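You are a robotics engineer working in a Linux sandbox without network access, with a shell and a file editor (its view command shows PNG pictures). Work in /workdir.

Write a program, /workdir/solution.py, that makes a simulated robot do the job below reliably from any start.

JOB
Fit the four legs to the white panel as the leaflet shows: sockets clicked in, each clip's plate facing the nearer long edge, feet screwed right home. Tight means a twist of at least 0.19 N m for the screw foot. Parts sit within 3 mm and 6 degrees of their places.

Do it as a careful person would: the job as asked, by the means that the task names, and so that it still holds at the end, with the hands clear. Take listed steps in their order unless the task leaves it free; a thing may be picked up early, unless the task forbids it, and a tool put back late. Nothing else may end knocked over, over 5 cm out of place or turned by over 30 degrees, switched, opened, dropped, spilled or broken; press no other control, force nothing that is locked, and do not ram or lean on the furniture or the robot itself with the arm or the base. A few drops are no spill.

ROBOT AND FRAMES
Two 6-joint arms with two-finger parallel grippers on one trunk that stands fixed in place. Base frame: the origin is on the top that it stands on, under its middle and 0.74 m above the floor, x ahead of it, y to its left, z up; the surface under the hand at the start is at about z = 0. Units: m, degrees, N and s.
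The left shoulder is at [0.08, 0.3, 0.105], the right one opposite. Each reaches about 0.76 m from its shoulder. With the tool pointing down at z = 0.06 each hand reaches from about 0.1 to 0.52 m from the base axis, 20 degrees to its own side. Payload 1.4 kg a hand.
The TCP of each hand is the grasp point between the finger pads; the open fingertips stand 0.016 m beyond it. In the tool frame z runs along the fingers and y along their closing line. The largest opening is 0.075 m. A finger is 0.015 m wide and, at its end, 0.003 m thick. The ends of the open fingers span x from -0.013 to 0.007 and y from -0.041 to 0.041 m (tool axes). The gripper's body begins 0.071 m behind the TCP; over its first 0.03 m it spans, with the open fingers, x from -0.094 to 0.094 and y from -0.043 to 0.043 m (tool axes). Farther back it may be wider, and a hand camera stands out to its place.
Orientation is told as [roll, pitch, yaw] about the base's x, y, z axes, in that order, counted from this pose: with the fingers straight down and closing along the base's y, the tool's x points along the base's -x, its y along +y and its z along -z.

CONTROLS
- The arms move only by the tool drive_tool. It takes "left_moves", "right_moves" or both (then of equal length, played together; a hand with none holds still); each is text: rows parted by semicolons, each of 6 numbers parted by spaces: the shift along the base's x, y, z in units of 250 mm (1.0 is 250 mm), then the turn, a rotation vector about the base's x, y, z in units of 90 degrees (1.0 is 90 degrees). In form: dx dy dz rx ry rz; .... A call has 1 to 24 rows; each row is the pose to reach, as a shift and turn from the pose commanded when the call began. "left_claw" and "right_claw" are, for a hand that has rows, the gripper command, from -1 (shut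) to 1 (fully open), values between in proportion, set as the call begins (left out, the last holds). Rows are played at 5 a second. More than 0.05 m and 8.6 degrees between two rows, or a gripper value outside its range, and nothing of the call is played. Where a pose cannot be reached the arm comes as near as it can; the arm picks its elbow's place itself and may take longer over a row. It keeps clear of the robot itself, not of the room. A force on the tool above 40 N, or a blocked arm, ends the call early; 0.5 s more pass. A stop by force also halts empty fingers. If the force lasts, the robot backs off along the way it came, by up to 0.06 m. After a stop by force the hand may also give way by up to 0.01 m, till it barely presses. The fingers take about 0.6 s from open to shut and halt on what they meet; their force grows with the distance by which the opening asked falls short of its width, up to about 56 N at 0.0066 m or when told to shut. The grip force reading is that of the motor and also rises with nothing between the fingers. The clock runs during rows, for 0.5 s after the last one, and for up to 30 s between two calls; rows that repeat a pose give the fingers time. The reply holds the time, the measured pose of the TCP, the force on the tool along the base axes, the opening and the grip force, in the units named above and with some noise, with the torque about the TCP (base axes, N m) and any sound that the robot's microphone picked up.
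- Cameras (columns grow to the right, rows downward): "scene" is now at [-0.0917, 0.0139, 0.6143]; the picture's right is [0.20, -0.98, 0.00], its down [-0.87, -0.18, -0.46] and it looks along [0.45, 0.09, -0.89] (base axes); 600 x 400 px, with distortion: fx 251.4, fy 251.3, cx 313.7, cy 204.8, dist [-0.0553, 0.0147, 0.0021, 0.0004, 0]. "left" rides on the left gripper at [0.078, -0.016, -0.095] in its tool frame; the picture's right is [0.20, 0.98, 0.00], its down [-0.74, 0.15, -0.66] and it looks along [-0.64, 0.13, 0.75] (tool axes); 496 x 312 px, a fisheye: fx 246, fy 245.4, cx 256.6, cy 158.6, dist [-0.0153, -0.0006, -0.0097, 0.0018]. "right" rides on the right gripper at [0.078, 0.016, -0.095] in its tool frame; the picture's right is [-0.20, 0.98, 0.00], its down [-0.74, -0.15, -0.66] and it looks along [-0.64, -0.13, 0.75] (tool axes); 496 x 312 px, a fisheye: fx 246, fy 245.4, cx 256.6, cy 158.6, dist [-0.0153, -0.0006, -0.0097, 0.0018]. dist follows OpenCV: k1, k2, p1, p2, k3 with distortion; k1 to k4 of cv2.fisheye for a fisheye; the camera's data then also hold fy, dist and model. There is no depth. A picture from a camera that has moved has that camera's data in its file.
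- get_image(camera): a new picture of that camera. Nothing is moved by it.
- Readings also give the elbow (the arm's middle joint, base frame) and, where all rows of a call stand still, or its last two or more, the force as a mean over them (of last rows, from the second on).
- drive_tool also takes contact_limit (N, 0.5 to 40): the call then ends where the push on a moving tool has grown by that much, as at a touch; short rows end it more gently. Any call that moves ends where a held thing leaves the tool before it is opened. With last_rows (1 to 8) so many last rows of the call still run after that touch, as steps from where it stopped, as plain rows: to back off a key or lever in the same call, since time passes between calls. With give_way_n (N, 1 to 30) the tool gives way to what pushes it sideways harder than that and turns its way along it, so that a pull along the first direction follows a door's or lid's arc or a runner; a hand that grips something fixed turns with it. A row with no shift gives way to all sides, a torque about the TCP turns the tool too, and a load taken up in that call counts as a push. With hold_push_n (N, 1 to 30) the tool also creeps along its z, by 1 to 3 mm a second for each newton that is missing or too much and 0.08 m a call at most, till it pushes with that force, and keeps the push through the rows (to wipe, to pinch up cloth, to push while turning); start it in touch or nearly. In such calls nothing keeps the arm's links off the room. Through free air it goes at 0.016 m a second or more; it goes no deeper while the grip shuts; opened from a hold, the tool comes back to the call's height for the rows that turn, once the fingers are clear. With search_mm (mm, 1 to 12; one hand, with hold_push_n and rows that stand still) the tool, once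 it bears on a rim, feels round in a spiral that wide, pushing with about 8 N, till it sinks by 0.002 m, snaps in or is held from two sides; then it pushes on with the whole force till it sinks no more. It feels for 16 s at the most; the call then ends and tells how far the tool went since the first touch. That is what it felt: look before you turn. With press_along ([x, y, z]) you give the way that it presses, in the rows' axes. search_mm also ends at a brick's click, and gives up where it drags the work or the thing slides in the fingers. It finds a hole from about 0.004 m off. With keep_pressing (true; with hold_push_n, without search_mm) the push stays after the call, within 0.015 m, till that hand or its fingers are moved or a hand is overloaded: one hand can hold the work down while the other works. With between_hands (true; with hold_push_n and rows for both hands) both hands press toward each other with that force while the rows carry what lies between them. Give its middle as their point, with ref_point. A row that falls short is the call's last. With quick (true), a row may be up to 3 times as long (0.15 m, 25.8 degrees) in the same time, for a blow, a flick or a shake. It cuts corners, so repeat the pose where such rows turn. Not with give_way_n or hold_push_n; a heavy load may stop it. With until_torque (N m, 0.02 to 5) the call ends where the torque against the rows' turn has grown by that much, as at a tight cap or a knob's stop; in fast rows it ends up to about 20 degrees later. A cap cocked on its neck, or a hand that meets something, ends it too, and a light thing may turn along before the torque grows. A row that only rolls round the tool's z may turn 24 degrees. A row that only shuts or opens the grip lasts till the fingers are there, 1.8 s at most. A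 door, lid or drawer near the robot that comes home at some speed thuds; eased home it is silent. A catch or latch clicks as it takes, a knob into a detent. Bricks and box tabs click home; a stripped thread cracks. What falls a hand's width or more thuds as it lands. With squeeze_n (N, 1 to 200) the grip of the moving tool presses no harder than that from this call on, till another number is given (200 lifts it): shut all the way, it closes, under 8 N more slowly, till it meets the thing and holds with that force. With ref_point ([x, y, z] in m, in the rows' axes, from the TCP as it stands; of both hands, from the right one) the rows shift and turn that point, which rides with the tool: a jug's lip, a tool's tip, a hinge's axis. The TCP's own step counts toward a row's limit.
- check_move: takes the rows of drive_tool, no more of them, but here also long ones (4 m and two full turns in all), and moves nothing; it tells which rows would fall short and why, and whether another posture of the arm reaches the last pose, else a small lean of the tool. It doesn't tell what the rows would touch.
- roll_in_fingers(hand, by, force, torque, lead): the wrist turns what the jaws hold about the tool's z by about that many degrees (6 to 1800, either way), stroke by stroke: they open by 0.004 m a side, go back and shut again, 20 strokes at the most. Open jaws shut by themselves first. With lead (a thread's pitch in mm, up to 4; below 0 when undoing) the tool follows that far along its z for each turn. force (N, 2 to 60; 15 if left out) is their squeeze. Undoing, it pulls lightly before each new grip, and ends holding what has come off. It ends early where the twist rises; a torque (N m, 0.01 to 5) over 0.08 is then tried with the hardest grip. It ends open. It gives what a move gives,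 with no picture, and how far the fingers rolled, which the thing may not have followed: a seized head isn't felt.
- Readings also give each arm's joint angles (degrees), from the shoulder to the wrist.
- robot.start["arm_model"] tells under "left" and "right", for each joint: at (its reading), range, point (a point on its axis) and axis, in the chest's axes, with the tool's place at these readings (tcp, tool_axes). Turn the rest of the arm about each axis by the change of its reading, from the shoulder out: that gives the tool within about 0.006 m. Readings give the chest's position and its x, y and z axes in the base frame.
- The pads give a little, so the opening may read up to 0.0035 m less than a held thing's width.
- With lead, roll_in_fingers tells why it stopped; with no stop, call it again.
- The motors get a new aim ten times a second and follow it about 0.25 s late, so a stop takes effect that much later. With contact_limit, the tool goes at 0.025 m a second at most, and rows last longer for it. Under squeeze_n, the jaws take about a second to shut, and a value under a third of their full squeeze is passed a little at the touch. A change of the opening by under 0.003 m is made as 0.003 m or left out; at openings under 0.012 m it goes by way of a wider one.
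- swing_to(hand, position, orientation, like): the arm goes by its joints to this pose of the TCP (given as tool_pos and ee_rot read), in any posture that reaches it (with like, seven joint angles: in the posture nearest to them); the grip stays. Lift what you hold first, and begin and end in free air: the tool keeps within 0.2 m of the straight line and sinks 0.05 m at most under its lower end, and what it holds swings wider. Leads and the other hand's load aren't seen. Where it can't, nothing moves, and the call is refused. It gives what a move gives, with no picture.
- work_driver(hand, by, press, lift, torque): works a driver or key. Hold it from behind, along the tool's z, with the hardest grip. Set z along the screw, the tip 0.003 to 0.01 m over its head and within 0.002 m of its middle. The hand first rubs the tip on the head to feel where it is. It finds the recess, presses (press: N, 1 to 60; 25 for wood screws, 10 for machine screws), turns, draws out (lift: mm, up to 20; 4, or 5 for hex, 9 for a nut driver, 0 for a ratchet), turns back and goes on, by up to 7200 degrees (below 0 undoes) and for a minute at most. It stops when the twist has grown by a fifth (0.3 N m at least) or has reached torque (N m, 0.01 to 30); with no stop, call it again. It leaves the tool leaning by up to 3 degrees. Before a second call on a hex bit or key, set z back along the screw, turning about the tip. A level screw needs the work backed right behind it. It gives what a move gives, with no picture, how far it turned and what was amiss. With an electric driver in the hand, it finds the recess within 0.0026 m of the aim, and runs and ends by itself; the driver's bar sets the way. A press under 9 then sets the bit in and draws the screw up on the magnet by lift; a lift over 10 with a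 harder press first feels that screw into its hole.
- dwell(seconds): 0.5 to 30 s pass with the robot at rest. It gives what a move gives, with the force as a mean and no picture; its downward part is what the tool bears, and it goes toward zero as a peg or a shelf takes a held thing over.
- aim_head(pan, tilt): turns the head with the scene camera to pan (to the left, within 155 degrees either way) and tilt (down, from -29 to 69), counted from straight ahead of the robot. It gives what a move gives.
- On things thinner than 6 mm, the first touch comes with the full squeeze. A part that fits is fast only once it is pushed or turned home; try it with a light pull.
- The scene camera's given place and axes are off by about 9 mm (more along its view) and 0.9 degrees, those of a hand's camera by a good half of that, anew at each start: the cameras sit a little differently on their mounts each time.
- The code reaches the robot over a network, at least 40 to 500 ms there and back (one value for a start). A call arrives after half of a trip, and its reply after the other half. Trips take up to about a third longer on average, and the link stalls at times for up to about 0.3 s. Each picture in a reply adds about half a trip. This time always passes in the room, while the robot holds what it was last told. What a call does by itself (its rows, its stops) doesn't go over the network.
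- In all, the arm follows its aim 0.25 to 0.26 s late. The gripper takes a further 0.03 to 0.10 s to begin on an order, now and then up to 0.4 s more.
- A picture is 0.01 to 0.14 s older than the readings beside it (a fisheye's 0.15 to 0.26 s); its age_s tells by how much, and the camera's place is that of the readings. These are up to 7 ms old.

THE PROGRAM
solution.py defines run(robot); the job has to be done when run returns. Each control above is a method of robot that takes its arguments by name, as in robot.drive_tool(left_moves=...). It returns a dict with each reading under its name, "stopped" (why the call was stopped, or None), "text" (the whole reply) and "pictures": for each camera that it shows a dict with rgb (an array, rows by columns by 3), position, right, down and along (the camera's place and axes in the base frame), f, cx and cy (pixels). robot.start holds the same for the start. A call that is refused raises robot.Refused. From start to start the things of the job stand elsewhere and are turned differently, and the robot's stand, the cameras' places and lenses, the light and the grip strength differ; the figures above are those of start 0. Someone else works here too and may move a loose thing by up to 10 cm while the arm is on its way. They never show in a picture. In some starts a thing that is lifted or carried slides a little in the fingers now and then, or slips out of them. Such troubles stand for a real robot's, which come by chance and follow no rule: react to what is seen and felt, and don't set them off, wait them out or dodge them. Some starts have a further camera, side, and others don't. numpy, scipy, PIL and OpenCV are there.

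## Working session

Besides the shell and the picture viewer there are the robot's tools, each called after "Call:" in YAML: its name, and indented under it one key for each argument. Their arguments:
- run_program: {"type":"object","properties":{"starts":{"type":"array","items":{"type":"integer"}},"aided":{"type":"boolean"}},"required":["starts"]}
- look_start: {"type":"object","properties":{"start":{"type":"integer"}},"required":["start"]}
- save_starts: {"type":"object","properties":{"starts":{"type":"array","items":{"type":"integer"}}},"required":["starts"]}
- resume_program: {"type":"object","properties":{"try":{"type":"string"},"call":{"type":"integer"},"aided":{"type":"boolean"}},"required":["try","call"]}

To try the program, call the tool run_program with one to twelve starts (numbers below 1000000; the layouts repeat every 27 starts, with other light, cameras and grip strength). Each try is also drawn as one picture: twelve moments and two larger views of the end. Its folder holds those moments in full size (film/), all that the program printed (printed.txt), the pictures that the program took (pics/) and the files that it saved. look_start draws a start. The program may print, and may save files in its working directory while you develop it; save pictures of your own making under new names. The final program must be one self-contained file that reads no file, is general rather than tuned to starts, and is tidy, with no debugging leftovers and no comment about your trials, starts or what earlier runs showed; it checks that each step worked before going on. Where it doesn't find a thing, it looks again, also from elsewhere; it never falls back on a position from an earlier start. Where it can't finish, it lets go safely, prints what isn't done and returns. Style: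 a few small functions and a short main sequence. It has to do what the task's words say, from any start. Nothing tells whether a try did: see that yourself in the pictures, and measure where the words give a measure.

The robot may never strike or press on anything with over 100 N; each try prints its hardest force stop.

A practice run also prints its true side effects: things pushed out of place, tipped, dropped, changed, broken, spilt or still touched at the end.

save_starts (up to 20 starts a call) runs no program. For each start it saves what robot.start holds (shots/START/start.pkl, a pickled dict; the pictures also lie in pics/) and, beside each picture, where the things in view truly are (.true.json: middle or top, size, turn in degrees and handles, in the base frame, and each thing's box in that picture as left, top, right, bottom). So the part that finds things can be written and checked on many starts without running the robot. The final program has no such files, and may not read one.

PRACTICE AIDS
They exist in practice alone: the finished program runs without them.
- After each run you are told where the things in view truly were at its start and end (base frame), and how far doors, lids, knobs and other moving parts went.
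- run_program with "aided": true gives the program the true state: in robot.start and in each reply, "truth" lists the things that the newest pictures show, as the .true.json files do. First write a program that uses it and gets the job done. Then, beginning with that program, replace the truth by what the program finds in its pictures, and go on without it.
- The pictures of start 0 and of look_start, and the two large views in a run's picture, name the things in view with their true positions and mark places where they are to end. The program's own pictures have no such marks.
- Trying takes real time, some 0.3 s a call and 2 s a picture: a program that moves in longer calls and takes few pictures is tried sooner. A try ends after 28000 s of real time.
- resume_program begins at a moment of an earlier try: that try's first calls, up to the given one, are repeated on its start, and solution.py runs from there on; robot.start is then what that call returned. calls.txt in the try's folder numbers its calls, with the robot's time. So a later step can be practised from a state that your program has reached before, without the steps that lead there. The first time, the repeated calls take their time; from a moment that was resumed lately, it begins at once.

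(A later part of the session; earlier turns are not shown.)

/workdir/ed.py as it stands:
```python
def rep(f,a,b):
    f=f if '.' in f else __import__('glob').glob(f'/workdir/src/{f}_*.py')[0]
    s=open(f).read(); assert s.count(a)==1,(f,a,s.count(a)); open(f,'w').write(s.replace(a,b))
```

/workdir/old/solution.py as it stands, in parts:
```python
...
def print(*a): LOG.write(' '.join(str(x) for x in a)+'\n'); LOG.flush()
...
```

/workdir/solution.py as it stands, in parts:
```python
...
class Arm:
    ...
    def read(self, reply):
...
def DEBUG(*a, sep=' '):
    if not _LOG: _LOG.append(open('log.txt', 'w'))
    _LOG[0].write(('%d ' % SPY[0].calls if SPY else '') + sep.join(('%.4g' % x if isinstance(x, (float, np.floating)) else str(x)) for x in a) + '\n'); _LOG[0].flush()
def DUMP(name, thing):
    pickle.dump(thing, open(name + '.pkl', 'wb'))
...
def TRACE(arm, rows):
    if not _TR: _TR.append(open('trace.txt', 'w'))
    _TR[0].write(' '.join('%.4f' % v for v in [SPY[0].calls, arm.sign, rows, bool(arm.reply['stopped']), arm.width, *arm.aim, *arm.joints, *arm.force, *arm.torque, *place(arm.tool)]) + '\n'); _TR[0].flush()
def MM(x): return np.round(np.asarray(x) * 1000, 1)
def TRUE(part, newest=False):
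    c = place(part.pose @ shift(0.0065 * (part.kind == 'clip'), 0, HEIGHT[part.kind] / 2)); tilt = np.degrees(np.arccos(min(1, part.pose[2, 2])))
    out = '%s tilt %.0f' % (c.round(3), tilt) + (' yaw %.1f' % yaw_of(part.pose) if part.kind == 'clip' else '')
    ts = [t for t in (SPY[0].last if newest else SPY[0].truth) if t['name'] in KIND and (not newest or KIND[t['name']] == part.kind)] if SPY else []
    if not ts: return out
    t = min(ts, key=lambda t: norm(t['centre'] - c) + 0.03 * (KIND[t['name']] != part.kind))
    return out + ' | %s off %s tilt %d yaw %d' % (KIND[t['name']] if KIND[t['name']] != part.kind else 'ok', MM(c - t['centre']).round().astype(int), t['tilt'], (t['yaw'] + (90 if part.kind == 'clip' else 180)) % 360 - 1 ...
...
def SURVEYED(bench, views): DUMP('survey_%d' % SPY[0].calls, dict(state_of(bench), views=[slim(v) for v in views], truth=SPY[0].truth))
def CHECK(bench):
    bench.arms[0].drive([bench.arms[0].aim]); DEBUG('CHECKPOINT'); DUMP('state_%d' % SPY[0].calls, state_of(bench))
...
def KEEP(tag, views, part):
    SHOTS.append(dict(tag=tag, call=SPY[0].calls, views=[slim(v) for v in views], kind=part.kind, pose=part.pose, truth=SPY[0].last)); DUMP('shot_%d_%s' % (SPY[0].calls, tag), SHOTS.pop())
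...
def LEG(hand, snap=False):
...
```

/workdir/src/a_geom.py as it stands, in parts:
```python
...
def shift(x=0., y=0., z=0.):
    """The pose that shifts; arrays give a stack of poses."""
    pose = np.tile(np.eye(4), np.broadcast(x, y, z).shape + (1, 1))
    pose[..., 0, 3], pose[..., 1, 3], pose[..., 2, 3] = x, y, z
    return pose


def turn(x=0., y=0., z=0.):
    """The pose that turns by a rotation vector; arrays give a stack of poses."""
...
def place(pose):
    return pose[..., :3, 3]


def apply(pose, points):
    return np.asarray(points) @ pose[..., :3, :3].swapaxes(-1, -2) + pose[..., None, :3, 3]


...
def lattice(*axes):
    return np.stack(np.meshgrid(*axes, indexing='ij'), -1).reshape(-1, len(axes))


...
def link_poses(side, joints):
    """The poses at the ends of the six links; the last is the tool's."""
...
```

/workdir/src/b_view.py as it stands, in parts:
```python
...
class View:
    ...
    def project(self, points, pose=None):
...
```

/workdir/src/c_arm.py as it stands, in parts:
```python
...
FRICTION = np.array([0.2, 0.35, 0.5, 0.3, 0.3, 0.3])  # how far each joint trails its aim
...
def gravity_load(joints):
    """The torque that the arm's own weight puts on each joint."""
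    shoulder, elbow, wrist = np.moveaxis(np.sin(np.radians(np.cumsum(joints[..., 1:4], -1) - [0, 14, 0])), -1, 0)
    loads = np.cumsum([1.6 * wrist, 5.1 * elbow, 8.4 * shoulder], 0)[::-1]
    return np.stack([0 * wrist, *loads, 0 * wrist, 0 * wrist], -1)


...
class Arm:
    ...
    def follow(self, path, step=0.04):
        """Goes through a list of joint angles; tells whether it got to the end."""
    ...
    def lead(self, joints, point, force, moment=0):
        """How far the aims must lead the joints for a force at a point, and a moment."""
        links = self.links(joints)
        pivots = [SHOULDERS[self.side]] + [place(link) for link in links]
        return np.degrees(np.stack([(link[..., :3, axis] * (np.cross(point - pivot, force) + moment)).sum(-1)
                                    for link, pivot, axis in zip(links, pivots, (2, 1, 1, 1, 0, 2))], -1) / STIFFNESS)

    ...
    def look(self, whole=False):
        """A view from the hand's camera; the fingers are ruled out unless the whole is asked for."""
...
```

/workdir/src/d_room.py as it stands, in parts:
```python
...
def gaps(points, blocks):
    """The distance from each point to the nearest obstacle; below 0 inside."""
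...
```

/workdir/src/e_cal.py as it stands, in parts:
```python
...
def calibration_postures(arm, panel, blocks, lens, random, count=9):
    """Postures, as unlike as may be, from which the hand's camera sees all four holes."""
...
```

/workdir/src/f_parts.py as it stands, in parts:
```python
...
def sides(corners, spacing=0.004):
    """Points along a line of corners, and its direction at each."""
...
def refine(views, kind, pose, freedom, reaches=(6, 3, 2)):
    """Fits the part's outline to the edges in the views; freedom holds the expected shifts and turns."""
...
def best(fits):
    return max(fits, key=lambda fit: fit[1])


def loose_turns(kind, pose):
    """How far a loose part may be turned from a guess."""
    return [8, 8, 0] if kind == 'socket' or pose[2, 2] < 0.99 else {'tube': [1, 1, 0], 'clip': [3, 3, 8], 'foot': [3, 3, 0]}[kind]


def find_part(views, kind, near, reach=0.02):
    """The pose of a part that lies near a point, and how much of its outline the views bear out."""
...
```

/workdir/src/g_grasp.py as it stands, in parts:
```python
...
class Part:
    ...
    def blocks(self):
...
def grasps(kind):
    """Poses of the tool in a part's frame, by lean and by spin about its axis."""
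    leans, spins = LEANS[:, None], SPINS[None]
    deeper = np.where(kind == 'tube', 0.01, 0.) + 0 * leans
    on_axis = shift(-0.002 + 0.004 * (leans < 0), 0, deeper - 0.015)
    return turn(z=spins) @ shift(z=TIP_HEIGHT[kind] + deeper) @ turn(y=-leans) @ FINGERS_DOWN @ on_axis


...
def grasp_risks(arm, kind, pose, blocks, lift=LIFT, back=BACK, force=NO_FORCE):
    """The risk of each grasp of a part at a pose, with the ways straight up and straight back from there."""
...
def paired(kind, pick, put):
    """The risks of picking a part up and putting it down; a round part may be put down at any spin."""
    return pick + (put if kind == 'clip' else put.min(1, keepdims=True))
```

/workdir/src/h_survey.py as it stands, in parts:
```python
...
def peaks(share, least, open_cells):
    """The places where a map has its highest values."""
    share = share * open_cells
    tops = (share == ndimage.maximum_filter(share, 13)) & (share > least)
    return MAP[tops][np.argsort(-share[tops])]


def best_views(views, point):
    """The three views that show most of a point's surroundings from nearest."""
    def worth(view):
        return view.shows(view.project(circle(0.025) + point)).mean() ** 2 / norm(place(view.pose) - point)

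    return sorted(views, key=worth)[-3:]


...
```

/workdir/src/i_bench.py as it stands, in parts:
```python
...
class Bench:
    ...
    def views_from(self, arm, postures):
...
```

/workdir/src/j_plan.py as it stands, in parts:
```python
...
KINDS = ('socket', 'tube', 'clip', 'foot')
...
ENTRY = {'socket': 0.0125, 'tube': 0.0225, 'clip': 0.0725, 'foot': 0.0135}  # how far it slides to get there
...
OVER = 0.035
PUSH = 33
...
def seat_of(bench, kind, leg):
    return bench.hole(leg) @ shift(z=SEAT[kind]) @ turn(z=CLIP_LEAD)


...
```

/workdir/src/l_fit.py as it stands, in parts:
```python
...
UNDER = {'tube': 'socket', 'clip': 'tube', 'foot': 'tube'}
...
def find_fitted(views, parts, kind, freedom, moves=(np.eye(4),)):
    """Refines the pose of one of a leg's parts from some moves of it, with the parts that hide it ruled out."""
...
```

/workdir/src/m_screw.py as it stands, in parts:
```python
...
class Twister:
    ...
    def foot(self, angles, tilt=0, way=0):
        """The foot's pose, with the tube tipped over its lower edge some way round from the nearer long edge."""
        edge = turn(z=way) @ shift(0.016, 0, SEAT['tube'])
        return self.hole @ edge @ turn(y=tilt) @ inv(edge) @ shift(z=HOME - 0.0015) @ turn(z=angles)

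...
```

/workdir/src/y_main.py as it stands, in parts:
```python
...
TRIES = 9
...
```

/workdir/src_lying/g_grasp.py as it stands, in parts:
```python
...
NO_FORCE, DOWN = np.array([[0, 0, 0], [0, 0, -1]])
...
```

```bash
cd /workdir; cat > final.py <<'EOF'
"""Builds solution.py from src without any debugging, and reports unused names."""
import ast, glob, re, sys
text = ''.join(open(f).read() for f in sorted(glob.glob('/workdir/src/[a-y]_*.py')))
out = [l for l in text.split('\n') if not (re.match(r'\s*(DEBUG|DUMP|KEEP|TRACE|CHECK|SURVEYED)\(', l) or l.endswith('# DEBUG'))]
text = '\n'.join(out).rstrip('\n') + '\n'
for word in 'DEBUG DUMP KEEP TRACE CHECK SURVEYED LEG( MM( TRUE( Spy SPY slim truth pickle'.split():
    if re.search(r'(?<![A-Za-z_])' + re.escape(word), text): print('left over:', word)
tree = ast.parse(text)
loads = [n.id for n in ast.walk(tree) if isinstance(n, ast.Name) and isinstance(n.ctx, ast.Load)]
attrs = [n.attr for n in ast.walk(tree) if isinstance(n, ast.Attribute) and isinstance(n.ctx, ast.Load)]
for n in ast.walk(tree):
    if isinstance(n, ast.Attribute) and isinstance(n.ctx, ast.Store) and n.attr not in attrs: print('attribute never read', n.attr, n.lineno)
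    if isinstance(n, (ast.FunctionDef, ast.ClassDef)) and n.name not in loads + attrs + ['run', '__init__']: print('unused', n.name)
    if isinstance(n, ast.FunctionDef):
        used = {m.id for m in ast.walk(n) if isinstance(m, ast.Name) and isinstance(m.ctx, ast.Load)}
        made = {m.id for m in ast.walk(n) if isinstance(m, ast.Name) and isinstance(m.ctx, ast.Store)} | {a.arg for a in n.args.args}
        if made - used - {'_'}: print('in', n.name, 'unused', made - used - {'_'})
for n in tree.body:
    if isinstance(n, ast.Assign):
        for m in ast.walk(n):
            if isinstance(m, ast.Name) and isinstance(m.ctx, ast.Store) and m.id not in loads + ['_']: print('unused', m.id)
print(len(out), 'lines; longer than 120:', [(i + 1, len(l)) for i, l in enumerate(out) if len(l) > 120])
open(sys.argv[1] if sys.argv[1:] else '/workdir/solution.py', 'w').write(text)
EOF
python final.py; python -c "import solution"; wc solution.py
```

```text
in panel_holes unused {'labels'}
in fit unused {'pose'}
1645 lines; longer than 120: [(257, 124), (279, 121), (287, 128), (289, 144), (312, 124), (341, 124), (606, 132), (625, 125), (628, 136), (674, 124), (676, 127), (760, 130), (779, 122), (809, 125), (943, 127), (949, 133), (957, 127), (1030, 122), (1067, 136), (1103, 129), (1156, 125), (1222, 122), (1313, 130), (1401, 126), (1445, 128), (1462, 124), (1628, 124)]
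 1642 10325 80596 solution.py
```

```bash
cd /workdir; cat ed.py; awk 'length > 120 {print NR": "$0}' solution.py
```

```text
def rep(f,a,b):
    f=f if '.' in f else __import__('glob').glob(f'/workdir/src/{f}_*.py')[0]
    s=open(f).read(); assert s.count(a)==1,(f,a,s.count(a)); open(f,'w').write(s.replace(a,b))
257:         return [self.base @ link for link in link_poses(self.side, joints + self.offsets + self.sag * gravity_load(joints))]
279:         slack = strain(self.aim - self.joints) > 0.85 and norm(self.force) < 14  # a block after the last row is not told
287:         position, orientation, like = (list(self.reply[self.side + name]) for name in ('_tool_pos', '_ee_rot', '_joint angles'))
289:             self.adrift = bool(self.read(self.robot.swing_to(hand=self.side, position=position, orientation=orientation, like=like))['stopped'])
312:         return self.follow([self.aim + way * (abs(error) + np.maximum(0, 0.6 * FRICTION - way * (self.aim - self.joints)))])
341:         return self.follow([self.joints + self.lead(self.joints, place(self.tool @ self.held.pose), [0, 0, -force])], 0.008)
606:         misses = [((view.project(apply(panel, points)) - found) * normals).sum(1) / noise for view, points, found, normals in marks]
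625: PROFILES = {'socket': [[(0.007, 0), (0.007, 0.012)], [(0.0268, 0.0125), (0.0268, 0.016)], [(0.0196, 0.016), (0.0196, 0.04)]],
628:             'foot': [[(0.0105, 0), (0.0105, 0.024)], [(0.0256, 0.024), (0.0256, 0.0355), (0.023, 0.038)]]}  # convex pieces: (radius, z)
674:     points, along = np.concatenate([sides(line, 0.003) for line in [section + top, section + [0, 0, 0.0005]] + uprights], 1)
676:     rays = points + np.linspace(0, 1, 25)[:, None, None] * (eye - points) * (top[2] - points[:, 2:]) / (eye[2] - points[:, 2:])
760:     return [8, 8, 0] if kind == 'socket' or pose[2, 2] < 0.99 else {'tube': [1, 1, 0], 'clip': [3, 3, 8], 'foot': [3, 3, 0]}[kind]
779:     return best(refine(views, kind, pose, [0.005] * 3 + loose_turns(kind, pose), (5, 4, 3, 2)) for _, pose in guesses[:3])
809:                 for (_, low), (radius, high), *_ in PROFILES[self.kind] for z in np.arange(high, low, -0.02 / (lean + 0.01))]
943:     sites = [(kind, [*spot, z]) for kind, z in (('tube', 0.048), ('tube', 0.02), ('socket', 0.028), ('foot', 0.02)) for spot in
949:     fits = [(kind, *find_part(best_views(views, middle), kind, middle, 0.02 if kind == 'clip' else 0.012)) for kind, middle in sites]
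957:         thing = next((other for other in things if gaps(part.middle * [1, 1, 0] + [0, 0, 0.015], other.blocks()) < 0.01), part)
1030:                 views = {arm: self.views_from(arm, calibration_postures(arm, rough, self.blocks(arm), arm.look(), random))
1067:     return grasp_risks(arm, kind, seat_of(bench, kind, leg), bench.blocks(arm), ENTRY[kind] + OVER, 0, PUSH * DOWN * (kind == 'socket'))
1103:     moves = [(paired(kind, picks[arm, part], put).min(), arm, part, put, leg, None) for arm, leg, put in seats for part in parts]
1156:     pose, score = best([(pose, score + 0.07), find_part(views, kind, part.middle), find_part(views, kind, last_seen, 0.005)])
1222:     kept, *moved = (refine([view], kind, pose, [0.002] * 3 + [2, 2, 2 * (kind == 'clip')], (2, 2, 1.5)) for pose in poses)
1313:         pose, score = find_fitted([view], bench.legs[leg], UNDER[kind], [0.0015] * 3 + [0.5 if kind == 'tube' else 1.5] * 2 + [0])
1401:         pose, score = find_fitted([view], parts, kind, [0.0015] * 3 + [1, 1, 0], shift(*lattice(*[[-0.004, 0, 0.004]] * 2).T))
1445:             risk = grasp_risks(arm, 'foot', self.foot(0, tilt, way), blocks, lift, 0, (self.hole @ turn(z=way))[:3, :3] @ force)
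1462:         return arm, half, way, grasps('foot')[lean, spin], shift(z=0.035) @ self.foot(0) @ grasps('foot')[entry[lean], spin]
1628:             print('Leg %d lacks:' % (leg + 1), ', '.join([kind for kind in KINDS if kind not in parts] + ['screwing home']))
```

```bash
cd /workdir; cat > e3.py <<'EOF'
from ed import rep
rep('c', """        return [self.base @ link for link in link_poses(self.side, joints + self.offsets + self.sag * gravity_load(joints))]
""", """        true_joints = joints + self.offsets + self.sag * gravity_load(joints)
        return [self.base @ link for link in link_poses(self.side, true_joints)]
""")
rep('c', "# a block after the last row is not told", "# a block after the rows is not told")
rep('c', """        position, orientation, like = (list(self.reply[self.side + name]) for name in ('_tool_pos', '_ee_rot', '_joint angles'))
        try:
            self.adrift = bool(self.read(self.robot.swing_to(hand=self.side, position=position, orientation=orientation, like=like))['stopped'])
""", """        spot, angles, joints = (list(self.reply[self.side + key]) for key in ('_tool_pos', '_ee_rot', '_joint angles'))
        try:
            reply = self.read(self.robot.swing_to(hand=self.side, position=spot, orientation=angles, like=joints))
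            self.adrift = bool(reply['stopped'])
""")
rep('c', """        except self.robot.Refused as trouble:
            DEBUG('!! anchor refused', trouble)
""", """        except self.robot.Refused:
            DEBUG('!! anchor refused')
""")
rep('c', """        return self.follow([self.aim + way * (abs(error) + np.maximum(0, 0.6 * FRICTION - way * (self.aim - self.joints)))])
""", """        extra = np.maximum(0, 0.6 * FRICTION - way * (self.aim - self.joints))
        return self.follow([self.aim + way * (abs(error) + extra)])
""")
rep('c', """        return self.follow([self.joints + self.lead(self.joints, place(self.tool @ self.held.pose), [0, 0, -force])], 0.008)
""", """        lead = self.lead(self.joints, place(self.tool @ self.held.pose), [0, 0, -force])
        return self.follow([self.joints + lead], 0.008)
""")
rep('e', """        misses = [((view.project(apply(panel, points)) - found) * normals).sum(1) / noise for view, points, found, normals in marks]
""", """        misses = [((view.project(apply(panel, points)) - found) * normals).sum(1) / noise
                  for view, points, found, normals in marks]
""")
rep('e', "    _, labels, stats, middles = cv2.connectedComponentsWithStats", "    *_, stats, middles = cv2.connectedComponentsWithStats")
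rep('f', """PROFILES = {'socket': [[(0.007, 0), (0.007, 0.012)], [(0.0268, 0.0125), (0.0268, 0.016)], [(0.0196, 0.016), (0.0196, 0.04)]],
""", """# Its profile is made of convex pieces, each a list of (radius, z).
PROFILES = {'socket': [[(0.007, 0), (0.007, 0.012)], [(0.0268, 0.0125), (0.0268, 0.016)],
                       [(0.0196, 0.016), (0.0196, 0.04)]],
""")
rep('f', "  # convex pieces: (radius, z)", "")
rep('f', """    points, along = np.concatenate([sides(line, 0.003) for line in [section + top, section + [0, 0, 0.0005]] + uprights], 1)
""", """    lines = [section + top, section + [0, 0, 0.0005]] + uprights
    points, along = np.concatenate([sides(line, 0.003) for line in lines], 1)
""")
rep('f', """    rays = points + np.linspace(0, 1, 25)[:, None, None] * (eye - points) * (top[2] - points[:, 2:]) / (eye[2] - points[:, 2:])
""", """    rays = np.linspace(points, points + (eye - points) * (top[2] - points[:, 2:]) / (eye[2] - points[:, 2:]), 25)
""")
rep('f', """    return [8, 8, 0] if kind == 'socket' or pose[2, 2] < 0.99 else {'tube': [1, 1, 0], 'clip': [3, 3, 8], 'foot': [3, 3, 0]}[kind]
""", """    if kind == 'socket' or pose[2, 2] < 0.99:
        return [8, 8, 0]
    return {'tube': [1, 1, 0], 'clip': [3, 3, 8], 'foot': [3, 3, 0]}[kind]
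""")
rep('f', """    return best(refine(views, kind, pose, [0.005] * 3 + loose_turns(kind, pose), (5, 4, 3, 2)) for _, pose in guesses[:3])
""", """    return best(refine(views, kind, pose, [0.005] * 3 + loose_turns(kind, pose), (5, 4, 3, 2))
                for _, pose in guesses[:3])
""")
rep('g', """                for (_, low), (radius, high), *_ in PROFILES[self.kind] for z in np.arange(high, low, -0.02 / (lean + 0.01))]
""", """                for (_, low), (radius, high), *_ in PROFILES[self.kind]
                for z in np.arange(high, low, -0.02 / (lean + 0.01))]
""")
rep('h', """    sites = [(kind, [*spot, z]) for kind, z in (('tube', 0.048), ('tube', 0.02), ('socket', 0.028), ('foot', 0.02)) for spot in
             peaks(cv2.GaussianBlur(black / (black + 2 * wood + white + 0.5), (0, 0), 2), 0.4, open_cells)]
""", """    sites = [(kind, [*spot, z]) for kind, z in (('tube', 0.048), ('tube', 0.02), ('socket', 0.028), ('foot', 0.02))
             for spot in peaks(cv2.GaussianBlur(black / (black + 2 * wood + white + 0.5), (0, 0), 2), 0.4, open_cells)]
""")
rep('h', """    fits = [(kind, *find_part(best_views(views, middle), kind, middle, 0.02 if kind == 'clip' else 0.012)) for kind, middle in sites]
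""", """    fits = [(kind, *find_part(best_views(views, middle), kind, middle, 0.02 if kind == 'clip' else 0.012))
            for kind, middle in sites]
""")
rep('h', """        thing = next((other for other in things if gaps(part.middle * [1, 1, 0] + [0, 0, 0.015], other.blocks()) < 0.01), part)
""", """        spot = [*part.middle[:2], 0.015]
        thing = next((other for other in things if gaps(spot, other.blocks()) < 0.01), part)
""")
rep('i', """                views = {arm: self.views_from(arm, calibration_postures(arm, rough, self.blocks(arm), arm.look(), random))
                         for arm in self.arms}
""", """                views = {}
                for arm in self.arms:
                    postures = calibration_postures(arm, rough, self.blocks(arm), arm.look(), random)
                    views[arm] = self.views_from(arm, postures)
""")
rep('j', """    return grasp_risks(arm, kind, seat_of(bench, kind, leg), bench.blocks(arm), ENTRY[kind] + OVER, 0, PUSH * DOWN * (kind == 'socket'))
""", """    force = PUSH * DOWN * (kind == 'socket')
    return grasp_risks(arm, kind, seat_of(bench, kind, leg), bench.blocks(arm), ENTRY[kind] + OVER, 0, force)
""")
rep('j', """    moves = [(paired(kind, picks[arm, part], put).min(), arm, part, put, leg, None) for arm, leg, put in seats for part in parts]
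""", """    moves = [(paired(kind, picks[arm, part], put).min(), arm, part, put, leg, None)
             for arm, leg, put in seats for part in parts]
""")
rep('k', """    pose, score = best([(pose, score + 0.07), find_part(views, kind, part.middle), find_part(views, kind, last_seen, 0.005)])
""", """    pose, score = best([(pose, score + 0.07), find_part(views, kind, part.middle),
                        find_part(views, kind, last_seen, 0.005)])
""")
rep('k', """    kept, *moved = (refine([view], kind, pose, [0.002] * 3 + [2, 2, 2 * (kind == 'clip')], (2, 2, 1.5)) for pose in poses)
""", """    freedom = [0.002] * 3 + [2, 2, 2 * (kind == 'clip')]
    kept, *moved = (refine([view], kind, pose, freedom, (2, 2, 1.5)) for pose in poses)
""")
rep('l', """        pose, score = find_fitted([view], bench.legs[leg], UNDER[kind], [0.0015] * 3 + [0.5 if kind == 'tube' else 1.5] * 2 + [0])
""", """        freedom = [0.0015] * 3 + [0.5 if kind == 'tube' else 1.5] * 2 + [0]
        pose, score = find_fitted([view], bench.legs[leg], UNDER[kind], freedom)
""")
rep('l', """        view = arm.look()
        pose, score = find_fitted([view], parts, kind, [0.0015] * 3 + [1, 1, 0], shift(*lattice(*[[-0.004, 0, 0.004]] * 2).T))
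""", """        view, moves = arm.look(), shift(*lattice(*[[-0.004, 0, 0.004]] * 2).T)
        _, score = find_fitted([view], parts, kind, [0.0015] * 3 + [1, 1, 0], moves)
        pose = _  # DEBUG
""")
rep('m', """            risk = grasp_risks(arm, 'foot', self.foot(0, tilt, way), blocks, lift, 0, (self.hole @ turn(z=way))[:3, :3] @ force)
""", """            force = (self.hole @ turn(z=way))[:3, :3] @ force
            risk = grasp_risks(arm, 'foot', self.foot(0, tilt, way), blocks, lift, 0, force)
""")
rep('m', """        return arm, half, way, grasps('foot')[lean, spin], shift(z=0.035) @ self.foot(0) @ grasps('foot')[entry[lean], spin]
""", """        above = shift(z=0.035) @ self.foot(0) @ grasps('foot')[entry[lean], spin]
        return arm, half, way, grasps('foot')[lean, spin], above
""")
rep('y', """            print('Leg %d lacks:' % (leg + 1), ', '.join([kind for kind in KINDS if kind not in parts] + ['screwing home']))
""", """            lacking = [kind for kind in KINDS if kind not in parts] + ['screwing home']
            print('Leg %d lacks: %s.' % (leg + 1, ', '.join(lacking)))
""")
rep('y', """            if tries == TRIES - 1:
                raise
""", """            if tries == TRIES - 1:
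                raise
            print('Looking again, as %s.' % trouble)
""")
EOF
python e3.py; python final.py; python -c "import solution"; cp -r src src_065
```

```text
1670 lines; longer than 120: []
```

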